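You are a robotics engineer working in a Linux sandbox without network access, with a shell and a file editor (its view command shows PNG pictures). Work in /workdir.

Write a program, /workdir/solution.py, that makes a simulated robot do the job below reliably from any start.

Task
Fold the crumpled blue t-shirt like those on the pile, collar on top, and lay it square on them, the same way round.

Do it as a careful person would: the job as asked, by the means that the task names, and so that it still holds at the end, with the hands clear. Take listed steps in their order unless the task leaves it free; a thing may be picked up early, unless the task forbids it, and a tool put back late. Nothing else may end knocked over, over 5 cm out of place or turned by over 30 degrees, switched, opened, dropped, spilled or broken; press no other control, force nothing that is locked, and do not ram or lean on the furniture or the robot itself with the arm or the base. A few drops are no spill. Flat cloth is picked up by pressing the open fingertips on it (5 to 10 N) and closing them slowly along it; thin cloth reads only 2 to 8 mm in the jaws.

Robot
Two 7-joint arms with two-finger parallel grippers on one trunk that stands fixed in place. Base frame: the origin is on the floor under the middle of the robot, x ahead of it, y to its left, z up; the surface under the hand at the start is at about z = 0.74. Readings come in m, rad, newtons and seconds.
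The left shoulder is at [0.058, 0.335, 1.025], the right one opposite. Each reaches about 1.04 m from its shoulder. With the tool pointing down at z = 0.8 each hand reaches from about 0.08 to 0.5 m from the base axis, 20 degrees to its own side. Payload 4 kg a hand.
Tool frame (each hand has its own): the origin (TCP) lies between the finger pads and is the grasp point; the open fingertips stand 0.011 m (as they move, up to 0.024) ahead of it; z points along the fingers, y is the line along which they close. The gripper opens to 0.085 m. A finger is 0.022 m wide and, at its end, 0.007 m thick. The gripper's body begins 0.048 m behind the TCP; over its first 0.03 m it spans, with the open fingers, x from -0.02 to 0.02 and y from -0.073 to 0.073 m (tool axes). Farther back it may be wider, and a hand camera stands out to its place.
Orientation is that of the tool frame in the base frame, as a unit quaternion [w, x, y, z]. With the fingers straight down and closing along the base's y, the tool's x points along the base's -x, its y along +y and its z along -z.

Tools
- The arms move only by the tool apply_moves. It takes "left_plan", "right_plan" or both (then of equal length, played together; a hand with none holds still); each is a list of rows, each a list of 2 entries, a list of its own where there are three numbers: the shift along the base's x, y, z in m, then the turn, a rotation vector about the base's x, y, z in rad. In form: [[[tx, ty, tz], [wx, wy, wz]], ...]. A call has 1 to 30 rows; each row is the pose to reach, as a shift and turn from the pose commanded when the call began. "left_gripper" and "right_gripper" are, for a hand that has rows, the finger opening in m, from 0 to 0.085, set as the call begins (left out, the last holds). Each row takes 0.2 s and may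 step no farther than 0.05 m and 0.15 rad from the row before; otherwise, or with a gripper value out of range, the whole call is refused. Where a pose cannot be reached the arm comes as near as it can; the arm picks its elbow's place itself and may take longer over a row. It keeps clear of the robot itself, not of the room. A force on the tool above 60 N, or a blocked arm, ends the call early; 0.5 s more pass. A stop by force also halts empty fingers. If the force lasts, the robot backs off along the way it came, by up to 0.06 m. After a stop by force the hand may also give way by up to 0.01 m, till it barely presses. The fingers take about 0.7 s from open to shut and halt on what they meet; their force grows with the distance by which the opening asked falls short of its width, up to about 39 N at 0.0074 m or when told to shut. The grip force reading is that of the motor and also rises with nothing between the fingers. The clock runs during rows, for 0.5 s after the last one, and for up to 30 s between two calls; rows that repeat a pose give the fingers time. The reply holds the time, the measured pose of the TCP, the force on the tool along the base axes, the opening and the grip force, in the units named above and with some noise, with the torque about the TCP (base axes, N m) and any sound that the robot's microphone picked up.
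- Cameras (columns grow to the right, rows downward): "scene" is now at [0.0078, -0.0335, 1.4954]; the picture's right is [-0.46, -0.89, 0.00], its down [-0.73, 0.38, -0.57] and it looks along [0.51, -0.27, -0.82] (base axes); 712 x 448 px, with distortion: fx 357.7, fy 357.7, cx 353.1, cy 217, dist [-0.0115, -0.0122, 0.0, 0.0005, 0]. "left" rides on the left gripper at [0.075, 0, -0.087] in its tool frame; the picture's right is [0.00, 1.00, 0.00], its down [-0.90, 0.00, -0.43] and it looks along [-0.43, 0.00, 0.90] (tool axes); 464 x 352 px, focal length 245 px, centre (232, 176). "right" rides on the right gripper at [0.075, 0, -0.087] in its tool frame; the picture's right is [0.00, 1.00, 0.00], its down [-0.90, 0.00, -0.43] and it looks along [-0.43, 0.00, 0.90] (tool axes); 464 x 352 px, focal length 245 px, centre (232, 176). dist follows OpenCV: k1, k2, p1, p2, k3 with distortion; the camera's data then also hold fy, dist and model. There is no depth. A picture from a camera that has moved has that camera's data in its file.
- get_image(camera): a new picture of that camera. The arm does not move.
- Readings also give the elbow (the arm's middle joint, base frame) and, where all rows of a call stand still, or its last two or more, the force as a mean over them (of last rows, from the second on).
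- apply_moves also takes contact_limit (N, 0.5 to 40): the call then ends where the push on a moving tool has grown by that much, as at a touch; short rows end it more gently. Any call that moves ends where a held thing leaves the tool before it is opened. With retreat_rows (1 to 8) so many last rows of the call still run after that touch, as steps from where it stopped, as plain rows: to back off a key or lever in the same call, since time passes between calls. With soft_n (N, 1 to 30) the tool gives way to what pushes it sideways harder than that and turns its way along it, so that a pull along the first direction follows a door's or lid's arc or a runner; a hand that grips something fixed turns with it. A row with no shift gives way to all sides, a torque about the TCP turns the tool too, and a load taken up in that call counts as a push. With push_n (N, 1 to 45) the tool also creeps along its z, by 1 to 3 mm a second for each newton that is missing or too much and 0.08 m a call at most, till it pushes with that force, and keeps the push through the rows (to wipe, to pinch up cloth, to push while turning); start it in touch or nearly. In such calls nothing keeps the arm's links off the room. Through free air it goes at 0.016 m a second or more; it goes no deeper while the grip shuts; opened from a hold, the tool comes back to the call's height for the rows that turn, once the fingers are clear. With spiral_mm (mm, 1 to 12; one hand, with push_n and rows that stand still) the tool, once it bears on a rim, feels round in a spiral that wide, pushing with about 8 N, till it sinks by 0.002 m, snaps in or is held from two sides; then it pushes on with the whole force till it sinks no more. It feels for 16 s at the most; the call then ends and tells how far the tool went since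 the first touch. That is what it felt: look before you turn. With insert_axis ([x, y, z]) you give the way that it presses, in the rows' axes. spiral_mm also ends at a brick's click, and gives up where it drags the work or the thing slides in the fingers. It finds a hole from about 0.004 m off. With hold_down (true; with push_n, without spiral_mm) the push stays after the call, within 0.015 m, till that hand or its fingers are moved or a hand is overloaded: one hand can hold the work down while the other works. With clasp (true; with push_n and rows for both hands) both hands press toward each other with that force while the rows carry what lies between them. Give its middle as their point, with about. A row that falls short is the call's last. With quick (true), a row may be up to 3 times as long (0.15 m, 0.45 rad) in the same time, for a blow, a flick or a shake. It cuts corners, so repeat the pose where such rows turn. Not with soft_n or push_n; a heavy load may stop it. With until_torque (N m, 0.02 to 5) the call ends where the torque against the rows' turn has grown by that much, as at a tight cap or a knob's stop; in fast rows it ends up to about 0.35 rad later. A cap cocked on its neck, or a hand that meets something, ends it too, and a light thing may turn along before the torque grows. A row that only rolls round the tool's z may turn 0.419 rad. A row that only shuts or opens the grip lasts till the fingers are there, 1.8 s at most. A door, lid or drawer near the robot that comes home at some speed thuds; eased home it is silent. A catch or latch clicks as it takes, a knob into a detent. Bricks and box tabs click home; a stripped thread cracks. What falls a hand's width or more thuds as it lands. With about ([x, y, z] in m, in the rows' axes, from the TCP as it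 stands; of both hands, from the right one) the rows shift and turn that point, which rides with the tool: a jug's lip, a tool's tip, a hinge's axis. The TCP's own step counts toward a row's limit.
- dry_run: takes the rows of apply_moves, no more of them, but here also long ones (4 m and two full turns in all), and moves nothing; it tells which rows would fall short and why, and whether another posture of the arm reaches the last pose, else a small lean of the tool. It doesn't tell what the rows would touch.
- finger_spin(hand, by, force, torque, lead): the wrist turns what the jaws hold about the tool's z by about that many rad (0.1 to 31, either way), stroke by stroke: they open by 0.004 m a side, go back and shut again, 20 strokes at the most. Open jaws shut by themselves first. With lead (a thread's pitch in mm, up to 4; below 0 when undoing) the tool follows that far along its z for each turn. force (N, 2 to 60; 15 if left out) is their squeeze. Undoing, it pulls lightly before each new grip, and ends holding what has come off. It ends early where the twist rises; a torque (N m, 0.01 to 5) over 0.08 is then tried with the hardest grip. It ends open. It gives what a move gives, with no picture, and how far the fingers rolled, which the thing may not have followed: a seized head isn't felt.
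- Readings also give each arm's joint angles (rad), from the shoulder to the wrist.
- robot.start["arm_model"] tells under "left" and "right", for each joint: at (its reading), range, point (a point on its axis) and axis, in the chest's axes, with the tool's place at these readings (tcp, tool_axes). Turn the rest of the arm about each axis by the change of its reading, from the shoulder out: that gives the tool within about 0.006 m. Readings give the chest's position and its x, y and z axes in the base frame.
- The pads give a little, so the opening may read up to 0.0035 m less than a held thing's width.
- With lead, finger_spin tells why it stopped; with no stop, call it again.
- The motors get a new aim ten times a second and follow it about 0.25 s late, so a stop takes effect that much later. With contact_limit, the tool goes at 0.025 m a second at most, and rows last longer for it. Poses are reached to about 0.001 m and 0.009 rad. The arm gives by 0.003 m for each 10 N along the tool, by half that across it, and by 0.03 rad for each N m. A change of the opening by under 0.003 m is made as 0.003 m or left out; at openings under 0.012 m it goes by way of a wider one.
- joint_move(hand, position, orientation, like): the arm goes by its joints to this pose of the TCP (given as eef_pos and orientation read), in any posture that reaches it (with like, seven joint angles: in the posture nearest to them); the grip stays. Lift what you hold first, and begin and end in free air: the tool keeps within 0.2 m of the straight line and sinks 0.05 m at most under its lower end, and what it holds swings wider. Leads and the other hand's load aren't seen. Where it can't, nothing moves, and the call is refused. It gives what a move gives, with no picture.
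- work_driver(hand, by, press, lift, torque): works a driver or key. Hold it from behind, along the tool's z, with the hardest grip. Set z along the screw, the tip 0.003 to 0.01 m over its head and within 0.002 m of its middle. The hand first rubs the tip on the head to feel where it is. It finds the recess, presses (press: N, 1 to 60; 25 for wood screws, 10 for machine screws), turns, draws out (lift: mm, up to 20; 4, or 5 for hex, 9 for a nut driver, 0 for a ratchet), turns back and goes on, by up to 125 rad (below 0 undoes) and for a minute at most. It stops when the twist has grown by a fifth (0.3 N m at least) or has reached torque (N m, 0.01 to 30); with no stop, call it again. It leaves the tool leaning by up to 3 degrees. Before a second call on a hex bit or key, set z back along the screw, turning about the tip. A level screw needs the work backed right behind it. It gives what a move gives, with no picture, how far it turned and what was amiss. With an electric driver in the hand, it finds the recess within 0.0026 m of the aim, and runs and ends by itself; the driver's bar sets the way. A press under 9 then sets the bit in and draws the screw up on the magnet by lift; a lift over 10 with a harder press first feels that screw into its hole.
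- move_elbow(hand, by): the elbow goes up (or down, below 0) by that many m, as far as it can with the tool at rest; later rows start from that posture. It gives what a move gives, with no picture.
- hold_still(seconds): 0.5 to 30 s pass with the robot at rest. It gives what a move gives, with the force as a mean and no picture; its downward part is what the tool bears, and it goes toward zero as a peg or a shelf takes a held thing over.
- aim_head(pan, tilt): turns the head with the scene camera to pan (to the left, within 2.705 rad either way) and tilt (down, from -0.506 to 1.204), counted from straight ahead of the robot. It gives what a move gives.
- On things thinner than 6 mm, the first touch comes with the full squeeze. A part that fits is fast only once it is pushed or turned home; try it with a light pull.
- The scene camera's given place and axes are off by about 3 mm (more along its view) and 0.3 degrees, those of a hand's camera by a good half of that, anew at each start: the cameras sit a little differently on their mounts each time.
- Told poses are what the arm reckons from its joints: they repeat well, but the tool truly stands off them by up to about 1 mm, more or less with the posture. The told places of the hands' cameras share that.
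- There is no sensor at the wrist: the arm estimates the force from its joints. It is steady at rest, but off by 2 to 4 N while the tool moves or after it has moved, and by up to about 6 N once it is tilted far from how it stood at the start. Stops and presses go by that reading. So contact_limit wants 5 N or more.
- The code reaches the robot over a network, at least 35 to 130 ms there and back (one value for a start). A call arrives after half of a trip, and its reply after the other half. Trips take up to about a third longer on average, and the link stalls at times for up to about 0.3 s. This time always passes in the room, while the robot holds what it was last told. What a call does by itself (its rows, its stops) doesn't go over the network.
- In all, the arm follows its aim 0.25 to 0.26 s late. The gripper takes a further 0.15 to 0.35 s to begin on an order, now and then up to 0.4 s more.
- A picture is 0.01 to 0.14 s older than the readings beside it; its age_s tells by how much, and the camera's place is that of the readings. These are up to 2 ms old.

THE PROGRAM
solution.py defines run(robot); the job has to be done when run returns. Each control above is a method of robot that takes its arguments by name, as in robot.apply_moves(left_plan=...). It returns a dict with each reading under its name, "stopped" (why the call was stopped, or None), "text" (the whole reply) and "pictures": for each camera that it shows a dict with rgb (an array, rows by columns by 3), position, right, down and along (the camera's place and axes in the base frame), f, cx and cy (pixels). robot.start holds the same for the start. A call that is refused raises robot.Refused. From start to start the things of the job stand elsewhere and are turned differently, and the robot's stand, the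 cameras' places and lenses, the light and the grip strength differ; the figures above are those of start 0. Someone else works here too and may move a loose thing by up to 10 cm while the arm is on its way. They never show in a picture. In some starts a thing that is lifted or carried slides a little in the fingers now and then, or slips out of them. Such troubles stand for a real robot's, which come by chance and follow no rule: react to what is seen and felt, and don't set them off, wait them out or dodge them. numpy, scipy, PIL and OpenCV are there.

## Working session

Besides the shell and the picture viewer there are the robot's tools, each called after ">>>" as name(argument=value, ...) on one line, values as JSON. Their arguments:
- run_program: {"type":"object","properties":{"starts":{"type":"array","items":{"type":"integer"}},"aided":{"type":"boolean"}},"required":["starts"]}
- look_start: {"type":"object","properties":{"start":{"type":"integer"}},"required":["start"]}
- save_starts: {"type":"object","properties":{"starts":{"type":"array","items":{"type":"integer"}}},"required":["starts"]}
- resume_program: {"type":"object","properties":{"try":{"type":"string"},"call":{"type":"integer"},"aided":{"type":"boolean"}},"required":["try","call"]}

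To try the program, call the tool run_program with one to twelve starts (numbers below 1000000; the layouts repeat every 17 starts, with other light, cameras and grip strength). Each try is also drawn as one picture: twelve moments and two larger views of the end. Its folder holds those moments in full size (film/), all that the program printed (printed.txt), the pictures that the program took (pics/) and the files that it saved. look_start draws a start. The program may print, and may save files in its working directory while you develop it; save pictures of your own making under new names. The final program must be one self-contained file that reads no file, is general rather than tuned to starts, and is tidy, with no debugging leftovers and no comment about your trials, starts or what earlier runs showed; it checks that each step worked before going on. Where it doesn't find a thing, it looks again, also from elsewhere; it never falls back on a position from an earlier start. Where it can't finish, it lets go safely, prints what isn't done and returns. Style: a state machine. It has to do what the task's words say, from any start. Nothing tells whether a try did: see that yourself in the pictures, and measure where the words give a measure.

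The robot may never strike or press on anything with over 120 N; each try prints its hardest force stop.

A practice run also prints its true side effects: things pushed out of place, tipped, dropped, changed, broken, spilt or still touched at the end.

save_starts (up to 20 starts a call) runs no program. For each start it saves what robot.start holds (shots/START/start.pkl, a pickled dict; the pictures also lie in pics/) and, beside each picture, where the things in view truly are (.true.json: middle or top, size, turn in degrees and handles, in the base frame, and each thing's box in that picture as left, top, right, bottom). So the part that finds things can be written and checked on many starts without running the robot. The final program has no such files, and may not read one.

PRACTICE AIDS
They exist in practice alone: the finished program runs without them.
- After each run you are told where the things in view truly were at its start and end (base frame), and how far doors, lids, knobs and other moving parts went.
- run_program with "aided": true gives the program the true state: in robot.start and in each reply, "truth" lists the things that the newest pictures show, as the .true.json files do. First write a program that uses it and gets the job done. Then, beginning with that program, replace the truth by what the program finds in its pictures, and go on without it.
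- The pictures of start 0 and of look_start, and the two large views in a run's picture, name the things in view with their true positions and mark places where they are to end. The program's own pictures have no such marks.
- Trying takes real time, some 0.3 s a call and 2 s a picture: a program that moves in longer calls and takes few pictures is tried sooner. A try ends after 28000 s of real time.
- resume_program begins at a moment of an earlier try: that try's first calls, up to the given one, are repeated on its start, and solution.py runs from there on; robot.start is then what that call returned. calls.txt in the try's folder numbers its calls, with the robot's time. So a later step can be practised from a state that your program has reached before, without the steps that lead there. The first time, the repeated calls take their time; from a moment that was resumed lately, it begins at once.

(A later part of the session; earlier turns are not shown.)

```bash
cd /workdir && cat src/1_head.py src/3_move.py
```

```text
"""Fold the crumpled t-shirt like those on the pile and lay it square on them."""
from contextlib import suppress

import cv2
import numpy as np
from scipy.interpolate import interp1d
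from scipy.ndimage import binary_fill_holes, label, map_coordinates
from scipy.optimize import least_squares
from scipy.spatial.transform import Rotation, Slerp

HANDS = ("left", "right")
SIDE = {"left": 1, "right": -1}
OTHER = {"left": "right", "right": "left"}
TABLE, TABLE_SIZE = 0.74, (0.70, 1.20)
rad = np.radians

# The flat shirt: (sideways from its middle line, up from its hem), in m.
HEM = np.array([0.235, 0.0])
ARMPIT = np.array([0.237, 0.405])
CUFF = np.array([0.290, 0.385])
TIP = np.array([0.367, 0.515])
SHOULDER = np.array([0.200, 0.625])
COLLAR = np.array([0.078, 0.686])
HALF_OUTLINE = np.array([HEM, ARMPIT, CUFF, TIP, SHOULDER, [0.095, 0.668], COLLAR, [0.03, 0.670]])
OUTLINE = np.vstack([HALF_OUTLINE, HALF_OUTLINE[::-1] * [-1, 1]])
LENGTH, COLLAR_RISE, BADGE = COLLAR[1], 0.02, 0.46
PACKET_HEIGHT = 0.018


def unit(v):
    return np.asarray(v, float) / max(np.linalg.norm(v), 1e-9)


def heading(v):
    return np.arctan2(v[1], v[0])


def direction(angle):
    return np.array([np.cos(angle), np.sin(angle)])


def wrap(angle, period=2 * np.pi):
    return (angle + period / 2) % period - period / 2


class Frame:
    """A place and a heading in a plane. Its own coordinates are (to the right, ahead)."""

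    def __init__(self, origin, angle):
        self.origin, self.angle = np.array(origin, float), angle
        self.ahead = direction(angle)
        self.right = direction(angle - np.pi / 2)

    def out(self, points):
        return self.origin + np.asarray(points) @ np.array([self.right, self.ahead])

    def into(self, points):
        return (np.asarray(points) - self.origin) @ np.array([self.right, self.ahead]).T


class Box(Frame):
    """A rectangle about its middle; size is (width, length)."""

    def __init__(self, origin, angle, size):
        super().__init__(origin, angle)
        self.size = np.array(size, float)

    def corners(self, margin=0.0):
        return self.out(np.array([[-1, -1], [1, -1], [1, 1], [-1, 1]]) * (self.size / 2 + margin))

    def beyond(self, points):
        """How far points lie outside the rectangle (below zero inside)."""
        return (np.abs(self.into(points)) - self.size / 2).max(axis=-1)


# ---------------------------------------------------------------- moving

TIP_AHEAD = 0.022                       # fingertips ahead of the TCP
HAND_LENGTH, FOREARM, UPPER_ARM = 0.332, 0.314, 0.421
REACH = 1.02                            # from the shoulder, measured level
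WRIST_TURN = rad(160)
UPRIGHT = Rotation.from_euler("x", np.pi)
LEANS = rad(np.arange(-45, 160, 0.5))
PARKED = [0, -0.15, 0, 1.35, 0, 1.0, 0]
GENTLE, BRISK = 0.2, 0.4                # m/s
SWING_ROWS = 7
WIDE, RELEASE, EMPTY = 0.085, 0.04, 0.0004      # finger openings

# A pose is an array: the fingertips' place and their height over the table, the heading of the
# hand's camera side were it upright, the heading toward which the fingers lean, and that lean.
HEIGHT, YAW, BEARING, LEAN = 2, 3, 4, 5


class Setback(Exception):
    """A step went wrong."""


def swivel(joints):
    """How far the elbow has swung out of the upright plane through shoulder and wrist."""
    arm = joints[5] - joints[1]
    if np.linalg.norm(arm[:2]) < 0.2:
        return 0.0
    return np.arccos(np.clip(unit(np.cross(arm, joints[3] - joints[1])) @ unit(np.cross(arm, [0, 0, 1])), -1, 1))


def averaged(rows, span):
    """The running mean of the rows after the first, carried on until it has come to rest on the last."""
    return rows[np.clip(np.arange(1, len(rows) + span - 1)[:, None] - np.arange(span), 0, len(rows) - 1)].mean(1)


def shifted(pose, by=(0, 0), up=0.0):
    return pose + np.r_[by, up, 0, 0, 0]


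def turned(pose, angle):
    return pose + np.r_[0, 0, 0, angle, 0, 0]


def tool_places(poses, turns):
    return poses[:, :3] + [0, 0, TABLE] - turns.apply([0, 0, TIP_AHEAD])


class Arms:
    """Moves the hands by their fingertips and watches that they keep what they hold."""

    def __init__(self, robot):
        self.robot, self.start, self.now = robot, robot.start, robot.start
        self.shoulder = {hand: self.joints(hand)[0][1] for hand in HANDS}
        self.pose = {}
        self.holding = set()
        self.wall = -np.inf

    def call(self, control, **arguments):
        self.now = {**self.now, **getattr(self.robot, control)(**arguments)}
        return self.now

    def picture(self, camera):
        return self.call("get_image", camera=camera)["pictures"][camera]

    def rotation(self, hand):
        return Rotation.from_quat(np.roll(self.now[hand + "_orientation"], -1))

    def on_hand(self, hand, points):
        return self.now[hand + "_eef_pos"] + self.rotation(hand).apply(points)

    def tips(self, hand):
        return self.on_hand(hand, [0, 0, TIP_AHEAD]) - [0, 0, TABLE]

    def joints(self, hand, angles=None):
        """The places and axes of an arm's joints, and the place and rotation of its tool."""
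        model = self.start["arm_model"][hand]
        angles = self.now[hand + "_joint angles"] if angles is None else angles
        turn, shift = Rotation.from_matrix(np.transpose(self.start["chest axes"])), self.start["chest position"]
        places, axes = [], []
        for point, axis, change in zip(model["point"], model["axis"], np.subtract(angles, model["at"])):
            places.append(turn.apply(point) + shift)
            axes.append(turn.apply(unit(axis)))
            turn = turn * Rotation.from_rotvec(unit(axis) * change)
            shift = places[-1] - turn.apply(point)
        tool = Rotation.from_matrix(np.transpose(model["tool_axes"]))
        return np.array(places), np.array(axes), turn.apply(model["tcp"]) + shift, turn * tool

    def silhouette(self, camera):
        """The pixels that the arms may hide."""
        mask = np.zeros(camera["rgb"].shape[:2], np.uint8)
        for hand in HANDS:
            joints = self.joints(hand)[0]
            palm, *lens = self.on_hand(hand, [[0, 0, -0.085], [0.075, -0.03, -0.11], [0.075, 0.03, -0.11]])
            limbs = [(joints[1], joints[3], 0.065), (joints[3], joints[5], 0.06)]
            if np.linalg.norm(camera["position"] - palm) > 0.1:
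                limbs += [(joints[5], palm, 0.052), (*lens, 0.035)]
            for side in (-1, 1):
                gap = self.now[hand + "_width"] / 2
                root, knuckle, pad, tip = self.on_hand(hand, np.array(
                    [[0, 0.025, -0.07], [0, gap + 0.015, -0.04], [0, gap + 0.01, -0.03], [0, gap + 0.007, 0.019 - gap / 4]])
                    * [1, side, 1])
                limbs += [(root, knuckle, 0.024), (pad, tip, 0.014)]
            for a, b, radius in limbs:
                for centre in np.linspace(a, b, 12):
                    draw_ball(mask, camera, centre, radius)
        return mask > 0

    def farthest(self, hand, y, reach):
        """How far ahead a hand can still work near the table at this y."""
        return self.shoulder[hand][0] + np.sqrt(max(reach ** 2 - (y - self.shoulder[hand][1]) ** 2, 0))

    def within_reach(self, hand, place):
        out = place - self.shoulder[hand][:2]
        return self.shoulder[hand][:2] + min(np.linalg.norm(out), REACH) * unit(out)

    def outward(self, hand, place):
        return heading(place[:2] - self.shoulder[hand][:2])

    def at(self, hand, place, height, yaw=None, bearing=None, lean=0.0):
        outward = self.outward(hand, place)
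        bearing = outward if bearing is None else bearing
        yaw = np.clip(bearing if yaw is None else yaw, outward - WRIST_TURN, outward + WRIST_TURN)
        return np.r_[place, height, yaw, bearing, lean]

    def lean(self, hand, pose):
        """The lean nearest to the one asked at which the arm is neither overstretched nor cramped."""
        tips = pose[:3] + [0, 0, TABLE] - self.shoulder[hand]
        fingers = np.c_[np.outer(np.sin(LEANS), direction(pose[BEARING])), -np.cos(LEANS)]
        wrist = tips - HAND_LENGTH * fingers
        reach = np.linalg.norm(wrist, axis=1)
        out = wrist / reach[:, None]
        up = [0, 0, 1] - out * out[:, 2:]
        up /= np.linalg.norm(up, axis=1, keepdims=True) + 1e-9
        bend = np.arccos(np.clip((reach ** 2 + FOREARM ** 2 - UPPER_ARM ** 2) / (2 * reach * FOREARM), -1, 1))
        forearm = out * np.cos(bend)[:, None] - up * np.sin(bend)[:, None]
        straightness = (forearm * fingers).sum(1)
        longest = max(np.interp(pose[HEIGHT], [0.1, 0.35], [0.70, 0.65]), reach.min() + 0.012)
        shortest = np.clip(np.linalg.norm(tips + [0, 0, HAND_LENGTH]), 0.29, 0.38)
        strain = (np.maximum(reach - longest, 0) + np.maximum(shortest - reach, 0)
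                  + 0.3 * np.maximum(np.cos(1.85) - straightness, 0) + np.maximum(straightness - np.cos(0.35), 0))
        return LEANS[np.argmin(100 * strain + np.abs(LEANS - pose[LEAN]))]

    def attitude(self, hand, pose):
        return Rotation.from_euler("ZYZ", [pose[BEARING], -self.lean(hand, pose), pose[YAW] - pose[BEARING]]) * UPRIGHT

    def standing(self, hand, pose, opening):
        """The pose raised so that its height is that of the fingertips' lowest corner."""
        slope = np.abs(self.attitude(hand, pose).as_matrix()[2])
        return shifted(pose, up=0.011 * slope[0] + (opening / 2 + 0.007) * slope[1])

    def astride(self, hand, height, place, ridge, lean=0.0):
        """A pose with the fingertips level on either side of a line, as near to that heading as the reach allows."""
        outward = self.outward(hand, place)
        off = wrap(ridge - outward / 2, np.pi) - outward / 2
        pose = self.at(hand, place, height, yaw=outward + off, lean=lean)
        if abs(self.lean(hand, pose)) > rad(1):
            for share in np.linspace(1, 0, 21):
                pose = self.at(hand, place, height, bearing=outward + share * off, lean=lean)
                wrist = place - self.attitude(hand, pose).apply([0, 0, HAND_LENGTH])[:2] - self.shoulder[hand][:2]
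                if abs(self.lean(hand, pose)) < rad(30) and np.linalg.norm(wrist) < 0.705:
                    break
        return pose

    def park(self, hands=HANDS):
        """Fold the arms back, out of the scene camera's way; the upper one first, in case they are crossed."""
        for hand in sorted(hands, key=lambda hand: -self.joints(hand)[0][5, 2]):
            out = self.tips(hand)[:2] - self.shoulder[hand][:2]
            if np.linalg.norm(out) > 0.68:
                place, height = self.shoulder[hand][:2] + 0.58 * unit(out), max(self.tips(hand)[2], 0.36)
                self.move({hand: [self.at(hand, place, height, self.pose[hand][YAW], lean=rad(30))]}, BRISK)
            place, turn = self.joints(hand, PARKED)[2:]
            if np.abs(np.subtract(self.now[hand + "_joint angles"], PARKED)).max() > 0.3:
                self.call("joint_move", hand=hand, position=place.tolist(),
                          orientation=np.roll(turn.as_quat(), 1).tolist(), like=PARKED)
            self.pose[hand] = np.r_[self.tips(hand), 0, 0, np.arccos(-turn.as_matrix()[2, 2])]

    def move(self, paths, speed=GENTLE, opening=None, steady=False):
        """Take the hands together through their lists of poses; the opening is for those that are empty.

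        A steady move is averaged over one swing of the hanging shirt, so that it starts none;
        other fast moves ease in and out.
        """
        legs = max(map(len, paths.values()))
        times = np.linspace(0, legs, 10 * legs + 1)
        effort, tracks = np.full(10 * legs, 1e-6), {}
        for hand, path in paths.items():
            stops = [np.r_[self.tips(hand), self.pose[hand][YAW:]]] + path + path[-1:] * (legs - len(path))
            poses = interp1d(range(legs + 1), stops, axis=0)(times)
            turns = Rotation.concatenate([self.rotation(hand)] + [self.attitude(hand, pose) for pose in poses[1:]])
            places = tool_places(poses, turns)
            effort = np.maximum.reduce([effort, np.linalg.norm(np.diff(places, axis=0), axis=1),
                                        0.3 * (turns[1:] * turns[:-1].inv()).magnitude()])
            tracks[hand], self.pose[hand] = (places, turns), path[-1]
        progress = np.r_[0, np.cumsum(effort)]
        count, span = int(np.ceil(progress[-1] / (0.2 * speed))), SWING_ROWS if steady else 1
        if steady:
            count = min(count, 31 - span)
        rows = np.linspace(0, progress[-1], count + 1)
        quick = rows[1] > 0.2 * GENTLE
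        if quick and not steady:
            rows = np.r_[0, averaged(rows, 3)].clip(0, progress[-1])
        self.play({hand: (averaged(interp1d(progress, places, axis=0)(rows), span),
                          Slerp(progress, turns)(averaged(rows, span).clip(0, progress[-1])))
                   for hand, (places, turns) in tracks.items()}, quick, opening, steady)
        if self.miss(paths) > 0.005:
            log('   miss', self.miss(paths))  #dbg
            self.call("hold_still", seconds=0.5)
        if self.miss(paths) > 0.04:
            raise Setback("a hand fell short of its aim")

    def rise(self, hands, by):
        """Move the hands straight up or down as they stand."""
        steps = np.linspace(0, [0, 0, by], int(abs(by) / 0.04) + 2)[1:]
        self.play({hand: (self.now[hand + "_eef_pos"] + steps, Rotation.concatenate([self.rotation(hand)] * len(steps)))
                   for hand in hands}, quick=False, opening=None, unbroken=True)

    def miss(self, hands):
        return max(np.linalg.norm(self.tips(hand) - self.pose[hand][:3]) for hand in hands)

    def swing(self, paths):
        """Take the hands through their lists of poses, one to a row."""
        tracks = {}
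        for hand, path in paths.items():
            turns = Rotation.concatenate([self.attitude(hand, pose) for pose in path])
            tracks[hand], self.pose[hand] = (tool_places(np.array(path), turns), turns), path[-1]
        self.play(tracks, quick=True, opening=None, unbroken=True)

    def play(self, tracks, quick, opening, unbroken):
        """Run the rows, pausing wherever an elbow would swing out to raise it again."""
        done, count = 0, len(next(iter(tracks.values()))[0])
        while done < count:
            end = min(count, done + 30)
            for hand, (places, turns) in tracks.items():
                if self.tidy_rows(hand, places[done:end], turns[done:end]) < end - done:
                    self.raise_elbow(hand)
                    if not unbroken:
                        end = min(end, done + max(3, self.tidy_rows(hand, places[done:end], turns[done:end])))
            part, done = slice(done, end), end
            plans = {"quick": True} if quick else {}
            for hand, (places, turns) in tracks.items():
                shift, turn = places[part] - self.now[hand + "_eef_pos"], turns[part] * self.rotation(hand).inv()
                plans[hand + "_plan"] = np.stack([shift, turn.as_rotvec()], 1).tolist()
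                if opening is not None and hand not in self.holding:
                    plans[hand + "_gripper"] = opening
            stopped = self.call("apply_moves", **plans)["stopped"]
            if self.lost() or stopped:
                raise Setback(stopped or "the cloth slipped out of the fingers")

    def tidy_rows(self, hand, places, turns):
        """For how many rows the elbow stays up and off the wall if the joints move as little as they can."""
        angles = np.array(self.now[hand + "_joint angles"])
        for row, (place, turn) in enumerate(zip(places, turns)):
            for _ in range(3):
                joints, axes, tool, attitude_now = self.joints(hand, angles)
                effect = np.r_[np.cross(axes, tool - joints).T, 0.3 * axes.T]
                error = np.r_[place - tool, 0.3 * (turn * attitude_now.inv()).as_rotvec()]
                angles = angles + effect.T @ np.linalg.solve(effect @ effect.T + 4e-4 * np.eye(6), error)
            if swivel(joints) > rad(12 if joints[3, 1] < self.wall + 0.12 else 35) or abs(angles[2]) > 1.2:
                return row
        return len(places)

    def raise_elbow(self, hand):
        """Raise the elbow, unless the upper arm is so upright that this would wind up the shoulder."""
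        if swivel(self.joints(hand)[0]) > rad(8) and abs(self.now[hand + "_joint angles"][1]) > 0.35:
            log('   swivel', hand, np.degrees(swivel(self.joints(hand)[0])))  #dbg
            with suppress(self.robot.Refused):
                self.call("move_elbow", hand=hand, by=0.15)
            log('   swivel', hand, np.degrees(swivel(self.joints(hand)[0])), self.now[hand + "_joint angles"])  #dbg

    def grip(self, hands, opening, rows=1, **options):
        for hand in hands:
            options.update({hand + "_plan": np.zeros((rows, 2, 3)).tolist(), hand + "_gripper": opening})
        if self.call("apply_moves", **options)["stopped"]:
            self.call("apply_moves", **options)
        self.holding = self.holding - set(hands) if opening else self.holding | set(hands)

    def lost(self):
        """The hands that should hold cloth but have shut on nothing."""
        empty = {hand for hand in self.holding if self.now[hand + "_width"] < EMPTY}
        self.holding -= empty
        return empty

    def push(self, hand):
        return -self.rotation(hand).apply([0, 0, 1]) @ self.now[hand + "_force"]
```

```bash
cd /workdir && cat src/4_bench.py src/5_unfold.py
```

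```text
# ---------------------------------------------------------------- the workplace

class LookAgain(Exception):
    """Nothing is spoilt yet: the step can begin anew."""


class Bench:
    """What is known of the table and the pile, and views of the shirt on it."""

    def __init__(self, arms):
        self.arms = arms
        self.correction = Rotation.identity()
        self.near, self.far, self.right, self.left = 0.2, 1.25, -1.25, 0.9
        self.pile, self.badge, self.home, self.pile_height = None, None, None, 0.03

    def flat(self, camera, hidden, height):
        return View(camera, hidden, (self.near - 0.08, self.right - 0.03), (self.far + 0.03, self.left + 0.08),
                    lambda x, y: (x, y, TABLE + height))

    def picture(self, name="scene"):
        """A camera's picture and the pixels that the arms hide in it."""
        camera = dict(self.arms.picture(name))
        for key in ("position", "right", "down", "along"):
            camera[key] = np.array(camera[key], float)
            if name == "scene" and key != "position":
                camera[key] = self.correction.apply(camera[key])
        return camera, self.arms.silhouette(camera)

    def without_pile(self, camera, hidden):
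        mask = hidden.astype(np.uint8)
        corners = np.array([[*c, TABLE + z] for c in self.pile.corners(0.015) for z in (0, self.pile_height + 0.005)])
        ahead = (corners - camera["position"]) @ camera["along"] > 0.03
        if ahead.sum() > 2:
            draw_hull(mask, camera, corners[ahead])
        return camera, mask > 0

    def survey(self):
        for pan, tilt in ((-0.15, 0.93), (-0.6, 0.93), (0.4, 0.93), (0, 0.7)):
            self.arms.call("aim_head", pan=pan, tilt=tilt)
            picture = self.picture()
            if find_prints(self.flat(*picture, self.pile_height)):
                break
        else:
            raise Setback("no pile in sight")
        near, far, right, left = find_table(self.flat(*picture, 0))
        self.arms.call("aim_head", pan=0.6 * float(heading([near + far, right + left + 0.3])), tilt=0.93)
        camera, hidden = self.picture()
        table = find_table(self.flat(camera, hidden, 0))
        self.arms.wall = table[2]
        badges = find_prints(self.flat(camera, hidden, self.pile_height))
        if not badges:
            raise Setback("no pile in sight")
        seen = np.r_[badges[0].origin, TABLE + self.pile_height] - camera["position"]
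        self.measure_pile(badges[0], np.sign((right + left) / 2 - badges[0].origin[1]))
        measured = np.r_[self.badge.origin, TABLE + self.pile_height] - camera["position"]
        self.correction = Rotation.from_rotvec(np.cross(unit(seen), unit(measured)))
        camera.update({key: self.correction.apply(camera[key]) for key in ("right", "down", "along")})
        self.near, self.far, self.right, self.left = table = find_table(self.flat(camera, hidden, 0))
        log('SURVEY', table, 'badge', self.badge, 'pile', self.pile, self.pile_height, np.degrees(self.correction.as_rotvec()))  #dbg

    def from_above(self, hand, frame, aside=0.0):
        """A picture by a hand's camera, straight down on a place."""
        pose = self.arms.at(hand, frame.out([0, -0.125]) + [0, aside], 0.35, bearing=frame.angle, lean=rad(25))
        self.arms.move({hand: [pose]}, BRISK, opening=WIDE)
        self.arms.call("hold_still", seconds=0.5)
        return self.picture(hand)

    def measure_pile(self, guess, inward):
        """Two close looks give the badge's place and height, which also true up the scene camera."""
        hand = nearer_hand(guess.origin)
        pictures, sights = [], []
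        for aside in (0.0, 0.2, 0.12, 0.28):
            picture = self.from_above(hand, guess, inward * aside)
            badge = nearest_print(self.flat(*picture, self.pile_height), guess)
            show('close', self.flat(*picture, self.pile_height))  #dbg
            if badge:
                pictures.append(picture)
                sights.append(np.r_[badge.origin, TABLE + self.pile_height])
            if len(sights) == 2:
                break
        self.arms.park()
        if len(sights) < 2:
            raise Setback("the pile does not show from close by")
        place = nearest_to_lines([camera["position"] for camera, _ in pictures], sights)
        view = self.flat(*pictures[0], place[2] - TABLE)
        badge = nearest_print(view, guess)
        if badge is None or np.linalg.norm(badge.origin - place[:2]) > 0.004 or not 0.01 < place[2] - TABLE < 0.1:
            raise Setback("the looks at the pile disagree")
        self.pile_height, self.badge = place[2] - TABLE, badge
        outline = Box(badge.out([0, 0.02]), badge.angle, (1.2 * HEM[0], LENGTH / 2))
        edge = self.flat(*pictures[0], self.pile_height - 0.01).edge()
        self.pile = fit_box(edge[np.abs(outline.beyond(edge)) < 0.03], outline)
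        self.home = self.pile.origin
        show('pile', self.flat(*pictures[0], self.pile_height - 0.01), [self.pile])  #dbg

    def follow_pile(self, picture):
        """Notice if the pile has moved."""
        badge = nearest_print(self.flat(*picture, self.pile_height), self.badge)
        if badge and (np.linalg.norm(badge.origin - self.badge.origin) > 0.005 or abs(badge.angle - self.badge.angle) > rad(1.5)):
            log('PILE MOVED', self.badge, badge)  #dbg
            self.move_pile(badge)

    def move_pile(self, badge):
        self.pile = Box(badge.out(self.badge.into(self.pile.origin)),
                        self.pile.angle + badge.angle - self.badge.angle, self.pile.size)
        self.badge = badge

    def look(self, height=0.003):
        """The shirt as it lies on the table."""
        picture = self.picture()
        self.follow_pile(picture)
        view = self.flat(*self.without_pile(*picture), height)
        if len(view.keep_largest().edge()) < 40:
            raise Setback("the shirt is not in sight")
        return view

    def glance(self, camera="scene", height=0.003):
        """What a camera shows of the shirt past the arms."""
        return self.flat(*self.without_pile(*self.picture(camera)), height)

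    def free_span(self):
        """The right and left end of the table's free part."""
        pile = self.pile.corners()[:, 1]
        return max((self.right, pile.min()), (pile.max(), self.left), key=np.ptp)

    def hanging_place(self):
        right, left = self.free_span()
        return np.array([0.54, min(max(0.0, right + 0.3), left - 0.26)])

    def lowest_height(self, place):
        """How high over the table the cloth that hangs over a place ends; None if it is out of the picture."""
        view = View(*self.without_pile(*self.picture()), (-0.05, place[1] - 0.2), (0.6, place[1] + 0.2),
                    lambda z, y: (place[0], y, TABLE + z)).keep_largest()
        points = view.points(view.cloth)
        if len(points): log('   hangs', self.arms.now['time_s'], points[0, 0], points[points[:, 0] < points[0, 0] + 0.04, 1].mean())  #dbg
        return points[:, 0].min() if len(points) else None


def nearer_hand(place):
    return "left" if place[1] > 0 else "right"


def nearest_print(view, expected):
    for badge in find_prints(view):
        whole = view.known[view.polygon(Box(badge.out([0, -0.025]), badge.angle, (0.18, 0.16)).corners())].all()
        if whole and np.linalg.norm(badge.origin - expected.origin) < 0.14 and abs(wrap(badge.angle - expected.angle)) < 0.7:
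            return badge
    return None


# ---------------------------------------------------------------- the job

NEAREST = 0.27                          # the least x at which both hands hold the shirt up
# Ways to take hanging cloth from below, in order: how far above its end, how far past it, and the hand's lean.
CORNER_GRASPS = (0.018, 0.018, 60), (0.028, 0.035, 75), (0.022, 0.025, 65), (0.035, 0.04, 75), (0.05, 0.05, 80)


def draped(length, tautness=0.035):
    """How far ahead of and above the line where cloth leaves the table a hand holds this length of it."""
    return tautness * np.arcsinh(length / tautness), np.hypot(length, tautness) - tautness


class Job:
    """A state machine: each state looks, checks what the one before achieved, acts and returns the next."""

    def __init__(self, robot):
        self.arms = Arms(robot)
        self.bench = Bench(self.arms)
        self.regrasps = self.folds_made = self.lays = 0
        self.span = 0.0         # how far apart the hands hold the shirt
        self.fold = None        # the middle of the waist fold, headed to the collar
        self.offset = np.zeros(2)       # by how much the packet lands off its aim

    # ------------------------------------------------------------ handling

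    def pinch(self, spots, seen, level=0.002, opening=0.05):
        """Pinch up flat cloth; spots gives each hand its place and the heading of the ridge to raise there."""
        arms = self.arms
        poses = {hand: arms.standing(hand, arms.astride(hand, level, *spot), opening) for hand, spot in spots.items()}
        arms.move({hand: [shifted(pose, up=0.08)] for hand, pose in poses.items()}, BRISK, opening)
        self.press_and_close(poses, seen, opening)

    def press_and_close(self, poses, seen, opening):
        arms = self.arms
        snap(*poses)  #dbg
        if seen and seen.differs(self.bench.glance()):
            raise LookAgain("the shirt has moved")
        force = float(np.clip(7 + np.mean([arms.push(hand) for hand in poses]), 6, 11))
        arms.move({hand: [pose] for hand, pose in poses.items()})
        arms.grip(poses, opening, rows=2, push_n=force)
        arms.grip(poses, 0, push_n=force)
        snap(*poses)  #dbg
        if arms.lost():
            raise LookAgain("the fingers caught no cloth")

    def let_go(self, hands=HANDS, away=(0, 0), opening=RELEASE):
        """Open, stroke away level so that the edge falls that way, and rise."""
        arms = self.arms
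        arms.grip(hands, opening)
        snap('scene', *hands)  #dbg
        ends = {hand: np.r_[arms.within_reach(hand, arms.pose[hand][:2] + away), arms.pose[hand][2:]] for hand in hands}
        arms.move({hand: [end, shifted(end, up=0.12)] for hand, end in ends.items()})

    def beside(self, hand, aside, height):
        """The hand pointing at the hanging cloth from its own side."""
        place = self.bench.hanging_place() + [0, SIDE[hand] * aside]
        return self.arms.at(hand, place, height, yaw=0.0, bearing=-SIDE[hand] * rad(80), lean=rad(40))

    def aloft(self, hand, place, height):
        across = abs(place[1] - self.arms.shoulder[hand][1])
        return self.arms.at(hand, place, height, bearing=-SIDE[hand] * rad(np.interp(across, [0.35, 0.55], [75, 50])),
                            lean=rad(30))

    def under(self, hand, place, height, lean=rad(55)):
        """The hand with its camera below, clear of cloth that hangs into the fingers."""
        return self.arms.at(hand, place, height, yaw=SIDE[hand] * rad(100), bearing=-SIDE[hand] * rad(80), lean=lean)

    def waiting(self, hand):
        return self.under(hand, self.bench.hanging_place() + [-0.04, SIDE[hand] * 0.16], 0.15, rad(72))

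    def hoist(self, holder, first, height):
        """Draw the cloth straight up off the table, which keeps it from swinging, and bring the other hand under it."""
        taker, place = OTHER[holder], self.bench.hanging_place()
        self.arms.move({holder: [first, self.aloft(holder, place, 0.45), self.aloft(holder, place, height)],
                        taker: [self.beside(taker, 0.22, 0.33), self.beside(taker, 0.22, 0.3), self.waiting(taker)]},
                       BRISK, opening=WIDE)

    # ------------------------------------------------------------ states: shaking out

    def survey(self):
        self.arms.park()
        self.bench.survey()
        return self.pick_up

    def pick_up(self):
        """Lift the shirt by a sleeve if one lies open, else by its nearest corner; a heap by its middle."""
        arms, view = self.arms, self.bench.look()
        sleeve, edge = self.open_sleeve(view, rad(np.arange(0, 360, 8))), view.edge()
        inner = cv2.distanceTransform(view.cloth.astype(np.uint8), cv2.DIST_L2, 5)
        middle = view.points(inner == inner.max())[0]
        corner = edge[np.argmax(np.linalg.norm(edge - middle, axis=1) - 2 * edge[:, 0])]
        self.regrasps, height = 1, 0.94
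        if sleeve:
            hand = self.able_hand(sleeve[0], sleeve[1][0])
            self.pinch({hand: sleeve[1]}, view)
        elif view.area(view.cloth) > 0.09 and self.on_table(corner):
            hand = nearer_hand(corner)
            self.pinch({hand: (corner + 0.03 * unit(middle - corner), heading(middle - corner))}, view)
        else:
            middle[0] = np.clip(middle[0] - 0.02, self.bench.near + 0.03, min(self.bench.far - 0.1, 0.9))
            hand, height, self.regrasps = self.able_hand("right", middle), 0.7, 0
            hand = self.able_hand(V['first'], middle) if V['first'] else hand; middle += V['off']  #dbg
            if not self.pluck(hand, middle, view):
                self.pinch({hand: (middle, arms.outward(hand, middle))}, None, level=0.012, opening=0.06)
        arms.move({hand: [shifted(arms.pose[hand], up=0.15), self.beside(hand, 0.03, 0.35)]}, BRISK)
        self.hoist(hand, arms.pose[hand], height)
        return self.take_lowest

    def able_hand(self, hand, place):
        return hand if place[0] < self.arms.farthest(hand, place[1], 0.92) else nearer_hand(place)

    def pluck(self, hand, place, seen):
        """Take hold of the top of a heap."""
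        arms = self.arms
        arms.move({hand: [arms.at(hand, place, 0.18)]}, BRISK, WIDE)
        if seen.differs(self.bench.glance()):
            raise LookAgain("the shirt has moved")
        arms.move({hand: [arms.at(hand, place, 0.04)]})
        arms.grip([hand], 0)
        return not arms.lost()

    def open_sleeve(self, view, angles, face_up=None):
        """For a sleeve that lies flat: the hand that holds it when the print faces the robot, and where to pinch."""
        shirt, edge = find_shirt(view, angles), view.edge()
        face_up = view.shows_print() if face_up is None else face_up
        show('sleeve', view, [shirt]); log('sleeve fit', shirt, shirt.agreement(edge), 'face up', face_up)  #dbg
        side = min((1, -1), key=lambda side: shirt.out(TIP * [side, 1])[0])
        tip = shirt.out(TIP * [side, 1])
        corner = find_corner(view, tip, side * shirt.right)
        if corner is None or shirt.agreement(edge) < 0.5 or np.linalg.norm(corner - tip) > 0.04 or not self.on_table(corner):
            return None
        return HANDS[int((side > 0) == face_up)], (corner - side * 0.035 * shirt.right, heading(shirt.right))

    def on_table(self, place):
        bench = self.bench
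        return bench.near - 0.015 < place[0] < min(bench.far - 0.08, 0.9) and bench.right < place[1] < bench.left + 0.005

    def take_lowest(self):
        """The lowest point of a hanging shirt is a corner, and from a corner it is the opposite one."""
        arms, bench = self.arms, self.bench
        (holder,), place = arms.holding, bench.hanging_place()
        taker = OTHER[holder]
        self.set_hanging_height(holder, place)
        for attempt, (bite, depth, lean) in enumerate(CORNER_GRASPS):
            if attempt == 2:
                arms.move({holder: [turned(arms.pose[holder], SIDE[holder] * rad(80))]})
                arms.call("hold_still", seconds=1.5)
            tip = find_lowest([bench.without_pile(*bench.picture(name)) for name in ("scene", taker)], place)
            log('LOWEST', tip, 'holder', arms.tips(holder))  #dbg
            if tip is None:
                arms.move({holder: [shifted(arms.pose[holder], up=-0.04)]})
                continue
            inward = direction(self.waiting(taker)[BEARING])
            grasp = self.under(taker, tip[:2] + depth * inward, tip[2] + bite, rad(lean))
            below = shifted(grasp, up=max(-0.045, 0.11 - grasp[HEIGHT]))
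            arms.move({taker: [shifted(below, -0.09 * inward), below, grasp]})
            arms.grip([taker], 0)
            snap('scene', taker)  #dbg
            if not arms.lost():
                break
            arms.move({taker: [shifted(grasp, -0.09 * inward), self.waiting(taker)]}, opening=WIDE)
        if len(arms.holding) < 2:
            raise Setback("could not take the lowest corner")
        self.regrasps += 1
        length = np.linalg.norm(arms.tips(holder) - arms.tips(taker))
        log('LENGTH', length, self.regrasps)  #dbg
        if self.regrasps > 1 and length > 0.85 * np.linalg.norm(TIP + HEM):
            return self.spread
        if self.regrasps > 5:
            raise Setback("the shirt does not come undone")
        aside = min(0.15, 0.35 * length)
        arms.move({holder: [shifted(arms.pose[holder], up=-0.06), self.beside(holder, aside, 0.35)],
                   taker: [self.under(taker, place + [0, SIDE[taker] * aside], 0.25), self.beside(taker, aside, 0.4)]},
                  BRISK)
        arms.grip([holder], WIDE)
        self.hoist(taker, arms.pose[taker], 0.92)
        return self.take_lowest

    def set_hanging_height(self, holder, place):
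        for _ in range(4):
            lowest = self.bench.lowest_height(place)
            change = -0.25 if lowest is None else 0.175 - lowest
            if abs(change) < 0.035:
                return
            height = np.clip(self.arms.pose[holder][HEIGHT] + change, 0.38, 1.03)
            self.arms.move({holder: [self.aloft(holder, place, height)]})
        if lowest is None:
            raise Setback("nothing hangs from the hand")

    def spread(self):
        """Held by a hem corner and the opposite sleeve, the shirt lays its other sleeve flat; take that one."""
        arms, bench = self.arms, self.bench
        span = np.linalg.norm(arms.tips("left") - arms.tips("right")) - 0.04
        upper = max(HANDS, key=lambda hand: arms.tips(hand)[2])
        halfway = {hand: self.apart(hand, 0.7 * span, 0.54, 0.8 if hand == upper else 0.5) for hand in HANDS}
        halfway[OTHER[upper]][YAW:LEAN] = 0, SIDE[upper] * rad(45)
        arms.move({hand: [halfway[hand], self.apart(hand, span, 0.48, 0.6), self.apart(hand, span, NEAREST, 0.55)]
                   for hand in HANDS}, BRISK, steady=True)
        snap('scene')  #dbg
        x = max(0.8, bench.near + 0.51)
        arms.move({hand: [self.apart(hand, span, x - 0.1, 0.17), self.apart(hand, span - 0.03, x, 0.11)]
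                   for hand in HANDS}, BRISK, steady=True)
        view = bench.look()
        face_up = view.shows_print()
        view.leave_out(Frame([x - 0.1, 0], 0))
        sleeve = self.open_sleeve(view, rad(np.r_[110:170:6, -110:-170:-6]), face_up)
        hem_hand = sleeve and HANDS[int(np.cos(sleeve[1][1]) > 0)]
        if sleeve and V['anyface']: sleeve = hem_hand, sleeve[1]  #dbg
        if sleeve is None or sleeve[0] != hem_hand:
            arms.move({hand: [self.apart(hand, 0.85 * span, x, 0.06)] for hand in HANDS})
            self.let_go()
            arms.park()
            return self.pick_up
        self.let_go([hem_hand])
        self.pinch({hem_hand: sleeve[1]}, None)
        self.span = min(0.65, span - 0.04)
        return self.lay_by_sleeves

    def apart(self, hand, span, x, height, yaw=None, lean=0.0):
        """One of two hands that hold the shirt stretched across the table's free part."""
        place = np.array([x, np.mean(self.bench.free_span()) + SIDE[hand] * span / 2])
        return self.arms.at(hand, place, height, yaw, lean=lean)

    def hang(self, span, length, yaws):
        """Lift the shirt clear of the table, close to the robot."""
        paths = {}
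        for hand in HANDS:
            x = (self.arms.pose[hand][0] + 0.6) / 2
            paths[hand] = [shifted(self.arms.pose[hand], up=0.05), self.apart(hand, span - 0.02, x, 0.3, yaws[hand]),
                           self.apart(hand, span, 0.48, length - 0.05, yaws[hand]),
                           self.apart(hand, span, NEAREST, length + 0.045, yaws[hand])]
            paths[hand][1][1] = (paths[hand][0][1] + paths[hand][2][1]) / 2
        self.arms.move(paths, BRISK, steady=True)
        snap('scene')  #dbg

    def lay_by_sleeves(self):
        """Held by both sleeves, the shirt lays its hem flat."""
        arms, span, x = self.arms, self.span, max(0.82, self.bench.near + 0.515)
        self.hang(span, 0.56, dict.fromkeys(HANDS))
        arms.move({hand: [self.apart(hand, span, x - 0.17, 0.22), self.apart(hand, span, x, 0.04)] for hand in HANDS},
                  BRISK, steady=True)
        overhang = self.bench.near + 0.015 - self.bench.look().edge()[:, 0].min()
        if overhang > 0:
            arms.move({hand: [self.apart(hand, span, x + min(overhang + 0.02, 0.06), 0.03)] for hand in HANDS})
        self.let_go()
        arms.park()
        return self.take_waist
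```

```bash
cd /workdir && cat dev/mock.py dev/mock17.sh dev/build.py dev/ed.py
```

```text
"""Kinematic mock with an ideal drawn cloth: checks code paths, reach, walls and arm-arm clearance."""
import sys, os; sys.path.insert(0,'/workdir/dev'); D='/tmp/mock'+os.environ.get('M',''); os.makedirs(D,exist_ok=True); os.chdir(D)
from util import start as load_start
from kin import Arm
exec(compile(open('/workdir/solution.py').read(),'/workdir/solution.py','exec'))
TABLES=[(.344,.546),(.194,.594),(.2,.711),(.398,.495),(.359,.354),(.254,.15),(.251,.651),(.392,.252),(.302,.207),(.239,.198),(.398,.294),(.302,.309),(.242,.561),(.392,.3),(.338,.351),(.401,.6),(.191,.396)]
class Mock:
    class Refused(Exception): pass
    def __init__(s,i):
        s.start=load_start(i); s.x0,s.yl=TABLES[i]; s.pile=Box(PILES[i],rad([11,4,-10,-3,6,2,0,-1,-7,0,3,0,-2,0,0,-2,-10][i]),(0.28,0.345))
        s.A={h:Arm(s.start,h) for h in HANDS}; s.q={h:s.A[h].q0 for h in HANDS}; s.w={h:0.085 for h in HANDS}; s.t=0; s.head=(0,0.93); s.worst={}; s.hist=[]; s.film=[]; s.done=set(); s.pulls=0
    def note(s,kind,v,info):
        k=(G['state'],kind)
        if v>s.worst.get(k,(0,))[0]: s.worst[k]=(round(float(v),3),G['n']+1,info)
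    def rep(s):
        r=dict(s.start); r['time_s']=round(s.t,1); r['stopped']=None
        for h in HANDS:
            p,R,P,_=s.A[h].fk(s.q[h]); r[h+'_eef_pos']=p.round(4).tolist(); r[h+'_orientation']=Rotation.from_matrix(R).as_quat(scalar_first=True); r[h+'_joint angles']=s.q[h]; r[h+'_width']=s.w[h]; r[h+'_elbow']=P[3]
        return r
    def balls(s,h):
        p,R,P,_=s.A[h].fk(s.q[h]); T=lambda *v:p+R@v; g=s.w[h]/2
        L=[(P[1],P[3],.047),(P[3],P[5],.045),(P[5],T(0,0,-.09),.042),(T(.075,-.03,-.105),T(.075,.03,-.105),.022)]+[(T(0,k*(g+.012),-.06),T(0,k*g,.01),.018) for k in(1,-1)]
        return np.vstack([np.c_[np.linspace(a,b,12),np.full(12,r)] for a,b,r in L])
    def check(s):
        if G['state'] in V.get('film',()): s.film.append((G['n']+1,[s.balls(h) for h in HANDS]))
        a,b=B=[s.balls(h) for h in HANDS]; d=np.linalg.norm(a[:,None,:3]-b[None,:,:3],axis=2)-a[:,None,3]-b[None,:,3]
        s.note('ARMS<3cm',0.03-d.min(),[int(k)//12 for k in np.unravel_index(d.argmin(),d.shape)])
        for h,x in zip(HANDS,B):
            s.note('WALL<5cm',(s.yl-1.22+0.05+x[:,3]-x[:,1]).max(),x[(x[:,1]-x[:,3]).argmin()].round(2)); s.note('BACK',(x[:,0]+x[:,3]-s.x0-0.69).max(),h)
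            m=x[12:48]; s.note('LOW',(0.79+m[:,3]-m[:,2]).max(),h); s.note('HEAD',(0.13+x[:,3]-np.linalg.norm(x[:,:3]-[0,0,1.48],axis=1)).max(),h)
    def joint_move(s,hand,like,**k):
        for q in np.linspace(s.q[hand],like,8): s.q[hand]=q; s.check()
        s.t+=3.6; return s.rep()
    def move_elbow(s,hand,by):
        A=s.A[hand]; q=s.q[hand]; p,R,P,ax=A.fk(q); s.hist.append(G['state'][:6]+hand[0])
        for _ in range(80):
            _,_,P,ax=A.fk(q); n=np.linalg.svd(np.r_[np.cross(ax,p-P).T,ax.T])[2][-1]
            c=max((A.ik(q+k*0.05*n,p,R)[0] for k in(1,-1)),key=lambda c:A.fk(c)[2][3,2])
            if A.fk(c)[2][3,2]<=P[3,2]: break
            q=c
        s.q[hand]=q; s.t+=1.5; return s.rep()
    def aim_head(s,pan,tilt): s.head=(pan,tilt); return s.rep()
    def hold_still(s,seconds): s.t+=seconds; return s.rep()
    def apply_moves(s,**k):
        H=[h for h in HANDS if h+'_plan' in k]; base={h:s.A[h].fk(s.q[h])[:2] for h in H}; n=len(k[H[0]+'_plan']); assert n<=30; m=3 if k.get('quick') else 1
        for h in H:
            if h+'_gripper' in k: s.t+=2.5*(n==1); s.w[h]=max(k[h+'_gripper'],0.004)
            P=np.array([[[0]*3]*2]+k[h+'_plan']); R=Rotation.from_rotvec(P[:,1])
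            if not(np.linalg.norm(np.diff(P[:,0],axis=0),axis=1).max()<0.05*m and (R[1:]*R[:-1].inv()).magnitude().max()<0.15*m): raise s.Refused('step')
        for i in range(n):
            for h in H:
                t,w=k[h+'_plan'][i]; p=base[h][0]+t; q,e=s.A[h].ik(s.q[h],p,Rotation.from_rotvec(w).as_matrix()@base[h][1])
                s.note('ERR',e-0.003,(h,p.round(2),q.round(2))); s.note('FAST',abs(q-s.q[h]).max()-0.9,(h,p.round(2),q.round(2))); s.q[h]=q
                if V.get('trace')==(G['state'],h): P=s.A[h].fk(q)[2]; print(G['n']+1,p.round(2),q.round(2),'elbow',P[3].round(2),'wrist',P[5].round(2),round(np.degrees(swivel(P))))
            if G['state'] in('fetch_pile','return_pile'):
                p=s.A['right'].fk(s.q['right'])[0]; u=s.pile.into(p[:2])[0]
                if p[2]<0.775 and abs(u)<0.15: s.pile.origin[1]+=np.sign(u)*(0.15-abs(u))
            s.check(); [s.note('WOUND',abs(s.q[h][::2]).max()-2.9,(h,s.q[h].round(2))) for h in H]
        s.t+=n*0.2+0.6; return s.rep()
    def get_image(s,camera):
        c=dict(s.start['pictures'][camera]); job=G['job']; st=G['state']
        if camera=='scene':
            R=Rotation.from_euler('ZY',s.head).as_matrix(); c.update(position=np.array([0.02,-0.03,1.495]),along=R[:,0],right=-R[:,1],down=-R[:,2])
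        else:
            p,R,_,_=s.A[camera].fk(s.q[camera]); c.update(position=p+R@[.075,0,-.087],right=R[:,1],down=R@unit([-.9,0,-.43]),along=R@unit([-.43,0,.9]))
        im=np.full(c['rgb'].shape,(110,105,100),np.uint8); blue=(60,80,115)
        def poly(P,z,col): cv2.fillPoly(im,[np.round(8*project(c,np.c_[P,np.zeros(len(P))+TABLE+z])).astype(np.int32)],col,shift=3)
        def badge(f,z): poly(f.origin+0.05*direction(np.arange(0,6.28,.3)).T,z,(220,190,60)); poly(Box(f.out([0,-.08]),f.angle,(.18,.02)).corners(),z,(220,220,220))
        def shirt(sh,z=0.003):
            P=np.vstack([np.linspace(a,b,30) for a,b in zip(OUTLINE,np.roll(OUTLINE,-1,0))]); poly(sh.out(np.clip(P,sh.folds[[0,2]],[sh.folds[1],1])),z,blue)
        poly(Box([s.x0+.35,s.yl-.6],0,(1.2,.7)).corners(),0,(170,140,90)); poly(s.pile.corners(),0.03,blue); badge(Frame(s.pile.out([0,-.031]),s.pile.angle),0.039+0.018*(st in('check_stack','return_pile')))
        T={h:job.arms.tips(h) for h in job.arms.holding}
        if st in('survey','pick_up'): poly([s.x0+.17,s.yl-.58]+0.11*direction(np.arange(0,6.28,.3)).T,0.01,blue)
        elif st=='take_lowest':
            t=max(T.values(),key=lambda t:t[2]); L=([0.33+0.1*(len(str(s.x0))%3)]+[0.62]*V.get('extra',0)+[0.75]*9)[job.regrasps]; m=np.zeros(im.shape[:2],np.uint8)
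            for z in np.arange(t[2]-L+0.02,t[2],0.01): draw_ball(m,c,np.r_[t[:2]+[0.02,-0.02],z+TABLE],0.02)
            im[m>0]=blue
        elif st=='spread':
            way=1 if s.yl>0.37 else -1; a=way*rad(139.5); sh=Shirt(T[HANDS[way>0]][:2]+[0.04,0]-Frame([0,0],a).out(HEM*[-way,1]),a); shirt(sh)
        elif st in('take_waist','lay_by_sleeves'): shirt(Shirt([max(0.82,s.x0+0.515)-0.46,np.mean(job.bench.free_span())],0))
        elif st in('fetch_pile','take_crease'): sh=Shirt(job.fold.out([0,-0.332]),job.fold.angle,(-0.3,0.3,0.332)); shirt(sh,0.006); badge(Frame(sh.out([0,.46]),sh.angle),0.006)
        if V.get('pics'): cv2.imwrite(f"m{G['n']+1:03d}.png",np.where(job.arms.silhouette(c)[...,None],im//2+120,im)[...,::-1])
        c['rgb']=im; r=s.rep(); r['pictures']={camera:c}; return r
G['mock']=True; V.update(eval(sys.argv[1]))
for i in map(int,sys.argv[2:]):
    if os.path.exists('log.txt'): os.remove('log.txt')
    G.update(n=0,setbacks=0); m=Mock(i); run(m); print('START',i,'time',round(m.t),'last',G['state'],*m.hist)
    for k,v in m.worst.items():
        if v[0]>0.006: print('    ',*k,*v)
    if m.film:
        from util import sheet
        ims=[]
        for n,B in [m.film[k] for k in np.linspace(0,len(m.film)-1,24).astype(int)]:
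            im=np.full((250,300,3),255,np.uint8); px=lambda p:(int(120-p[1]*190),int(220-p[0]*190))
            cv2.polylines(im,[np.array([px(c) for c in m.pile.corners()])],True,(0,160,0))
            for k,b in sorted([(k,b) for k in(0,1) for b in B[k]],key=lambda x:x[1][2]):
                g=int(np.clip((b[2]-.74)*280,0,235)); cv2.circle(im,px(b),int(b[3]*190),[(255,g,g),(g,g,255)][k],-1)
            cv2.putText(im,f'{n} z{B[0][-1,2]-.74:.2f}',(3,12),0,.45,0); ims.append(im)
        cv2.imwrite('/tmp/s.png',sheet(ims,6))
cd /workdir; python dev/build.py dev >/dev/null; (python dev/mock.py "$1" $(seq 0 8) > /tmp/a.txt 2>&1 & M=2 python dev/mock.py "$1" $(seq 9 16) > /tmp/b.txt 2>&1; wait); cat /tmp/a.txt /tmp/b.txt | cut -c1-200
"""build.py dev '[{variant}, ...]' | final"""
import glob, sys, json, os, shutil
src = ''.join(open(f).read() for f in sorted(glob.glob('/workdir/src/*.py')))
if sys.argv[1] == 'final':
    src = ''.join(l for l in src.splitlines(True) if not l.rstrip().endswith('#dbg'))
else:
    q = eval(sys.argv[2]) if len(sys.argv) > 2 else []
    shutil.rmtree('/workdir/queue', ignore_errors=True); os.makedirs('/workdir/queue')
    for i, v in enumerate(q): json.dump(v, open(f'/workdir/queue/{i:02d}.json', 'w'))
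    src += open('/workdir/dev/draw.py').read() + open('/workdir/dev/hooks.py').read() + f'QUEUE = {q!r}\n'
compile(src, 'solution.py', 'exec'); open('/workdir/solution.py', 'w').write(src); print(len(src.splitlines()), 'lines')
def sub(f,*pairs):
    import glob
    f=glob.glob('/workdir/src/'+f+'*')[0] if len(f)==1 else f
    s=open(f).read()
    for a,b in zip(pairs[::2],pairs[1::2]):
        assert a in s,(f,a); s=s.replace(a,b)
    open(f,'w').write(s)
```

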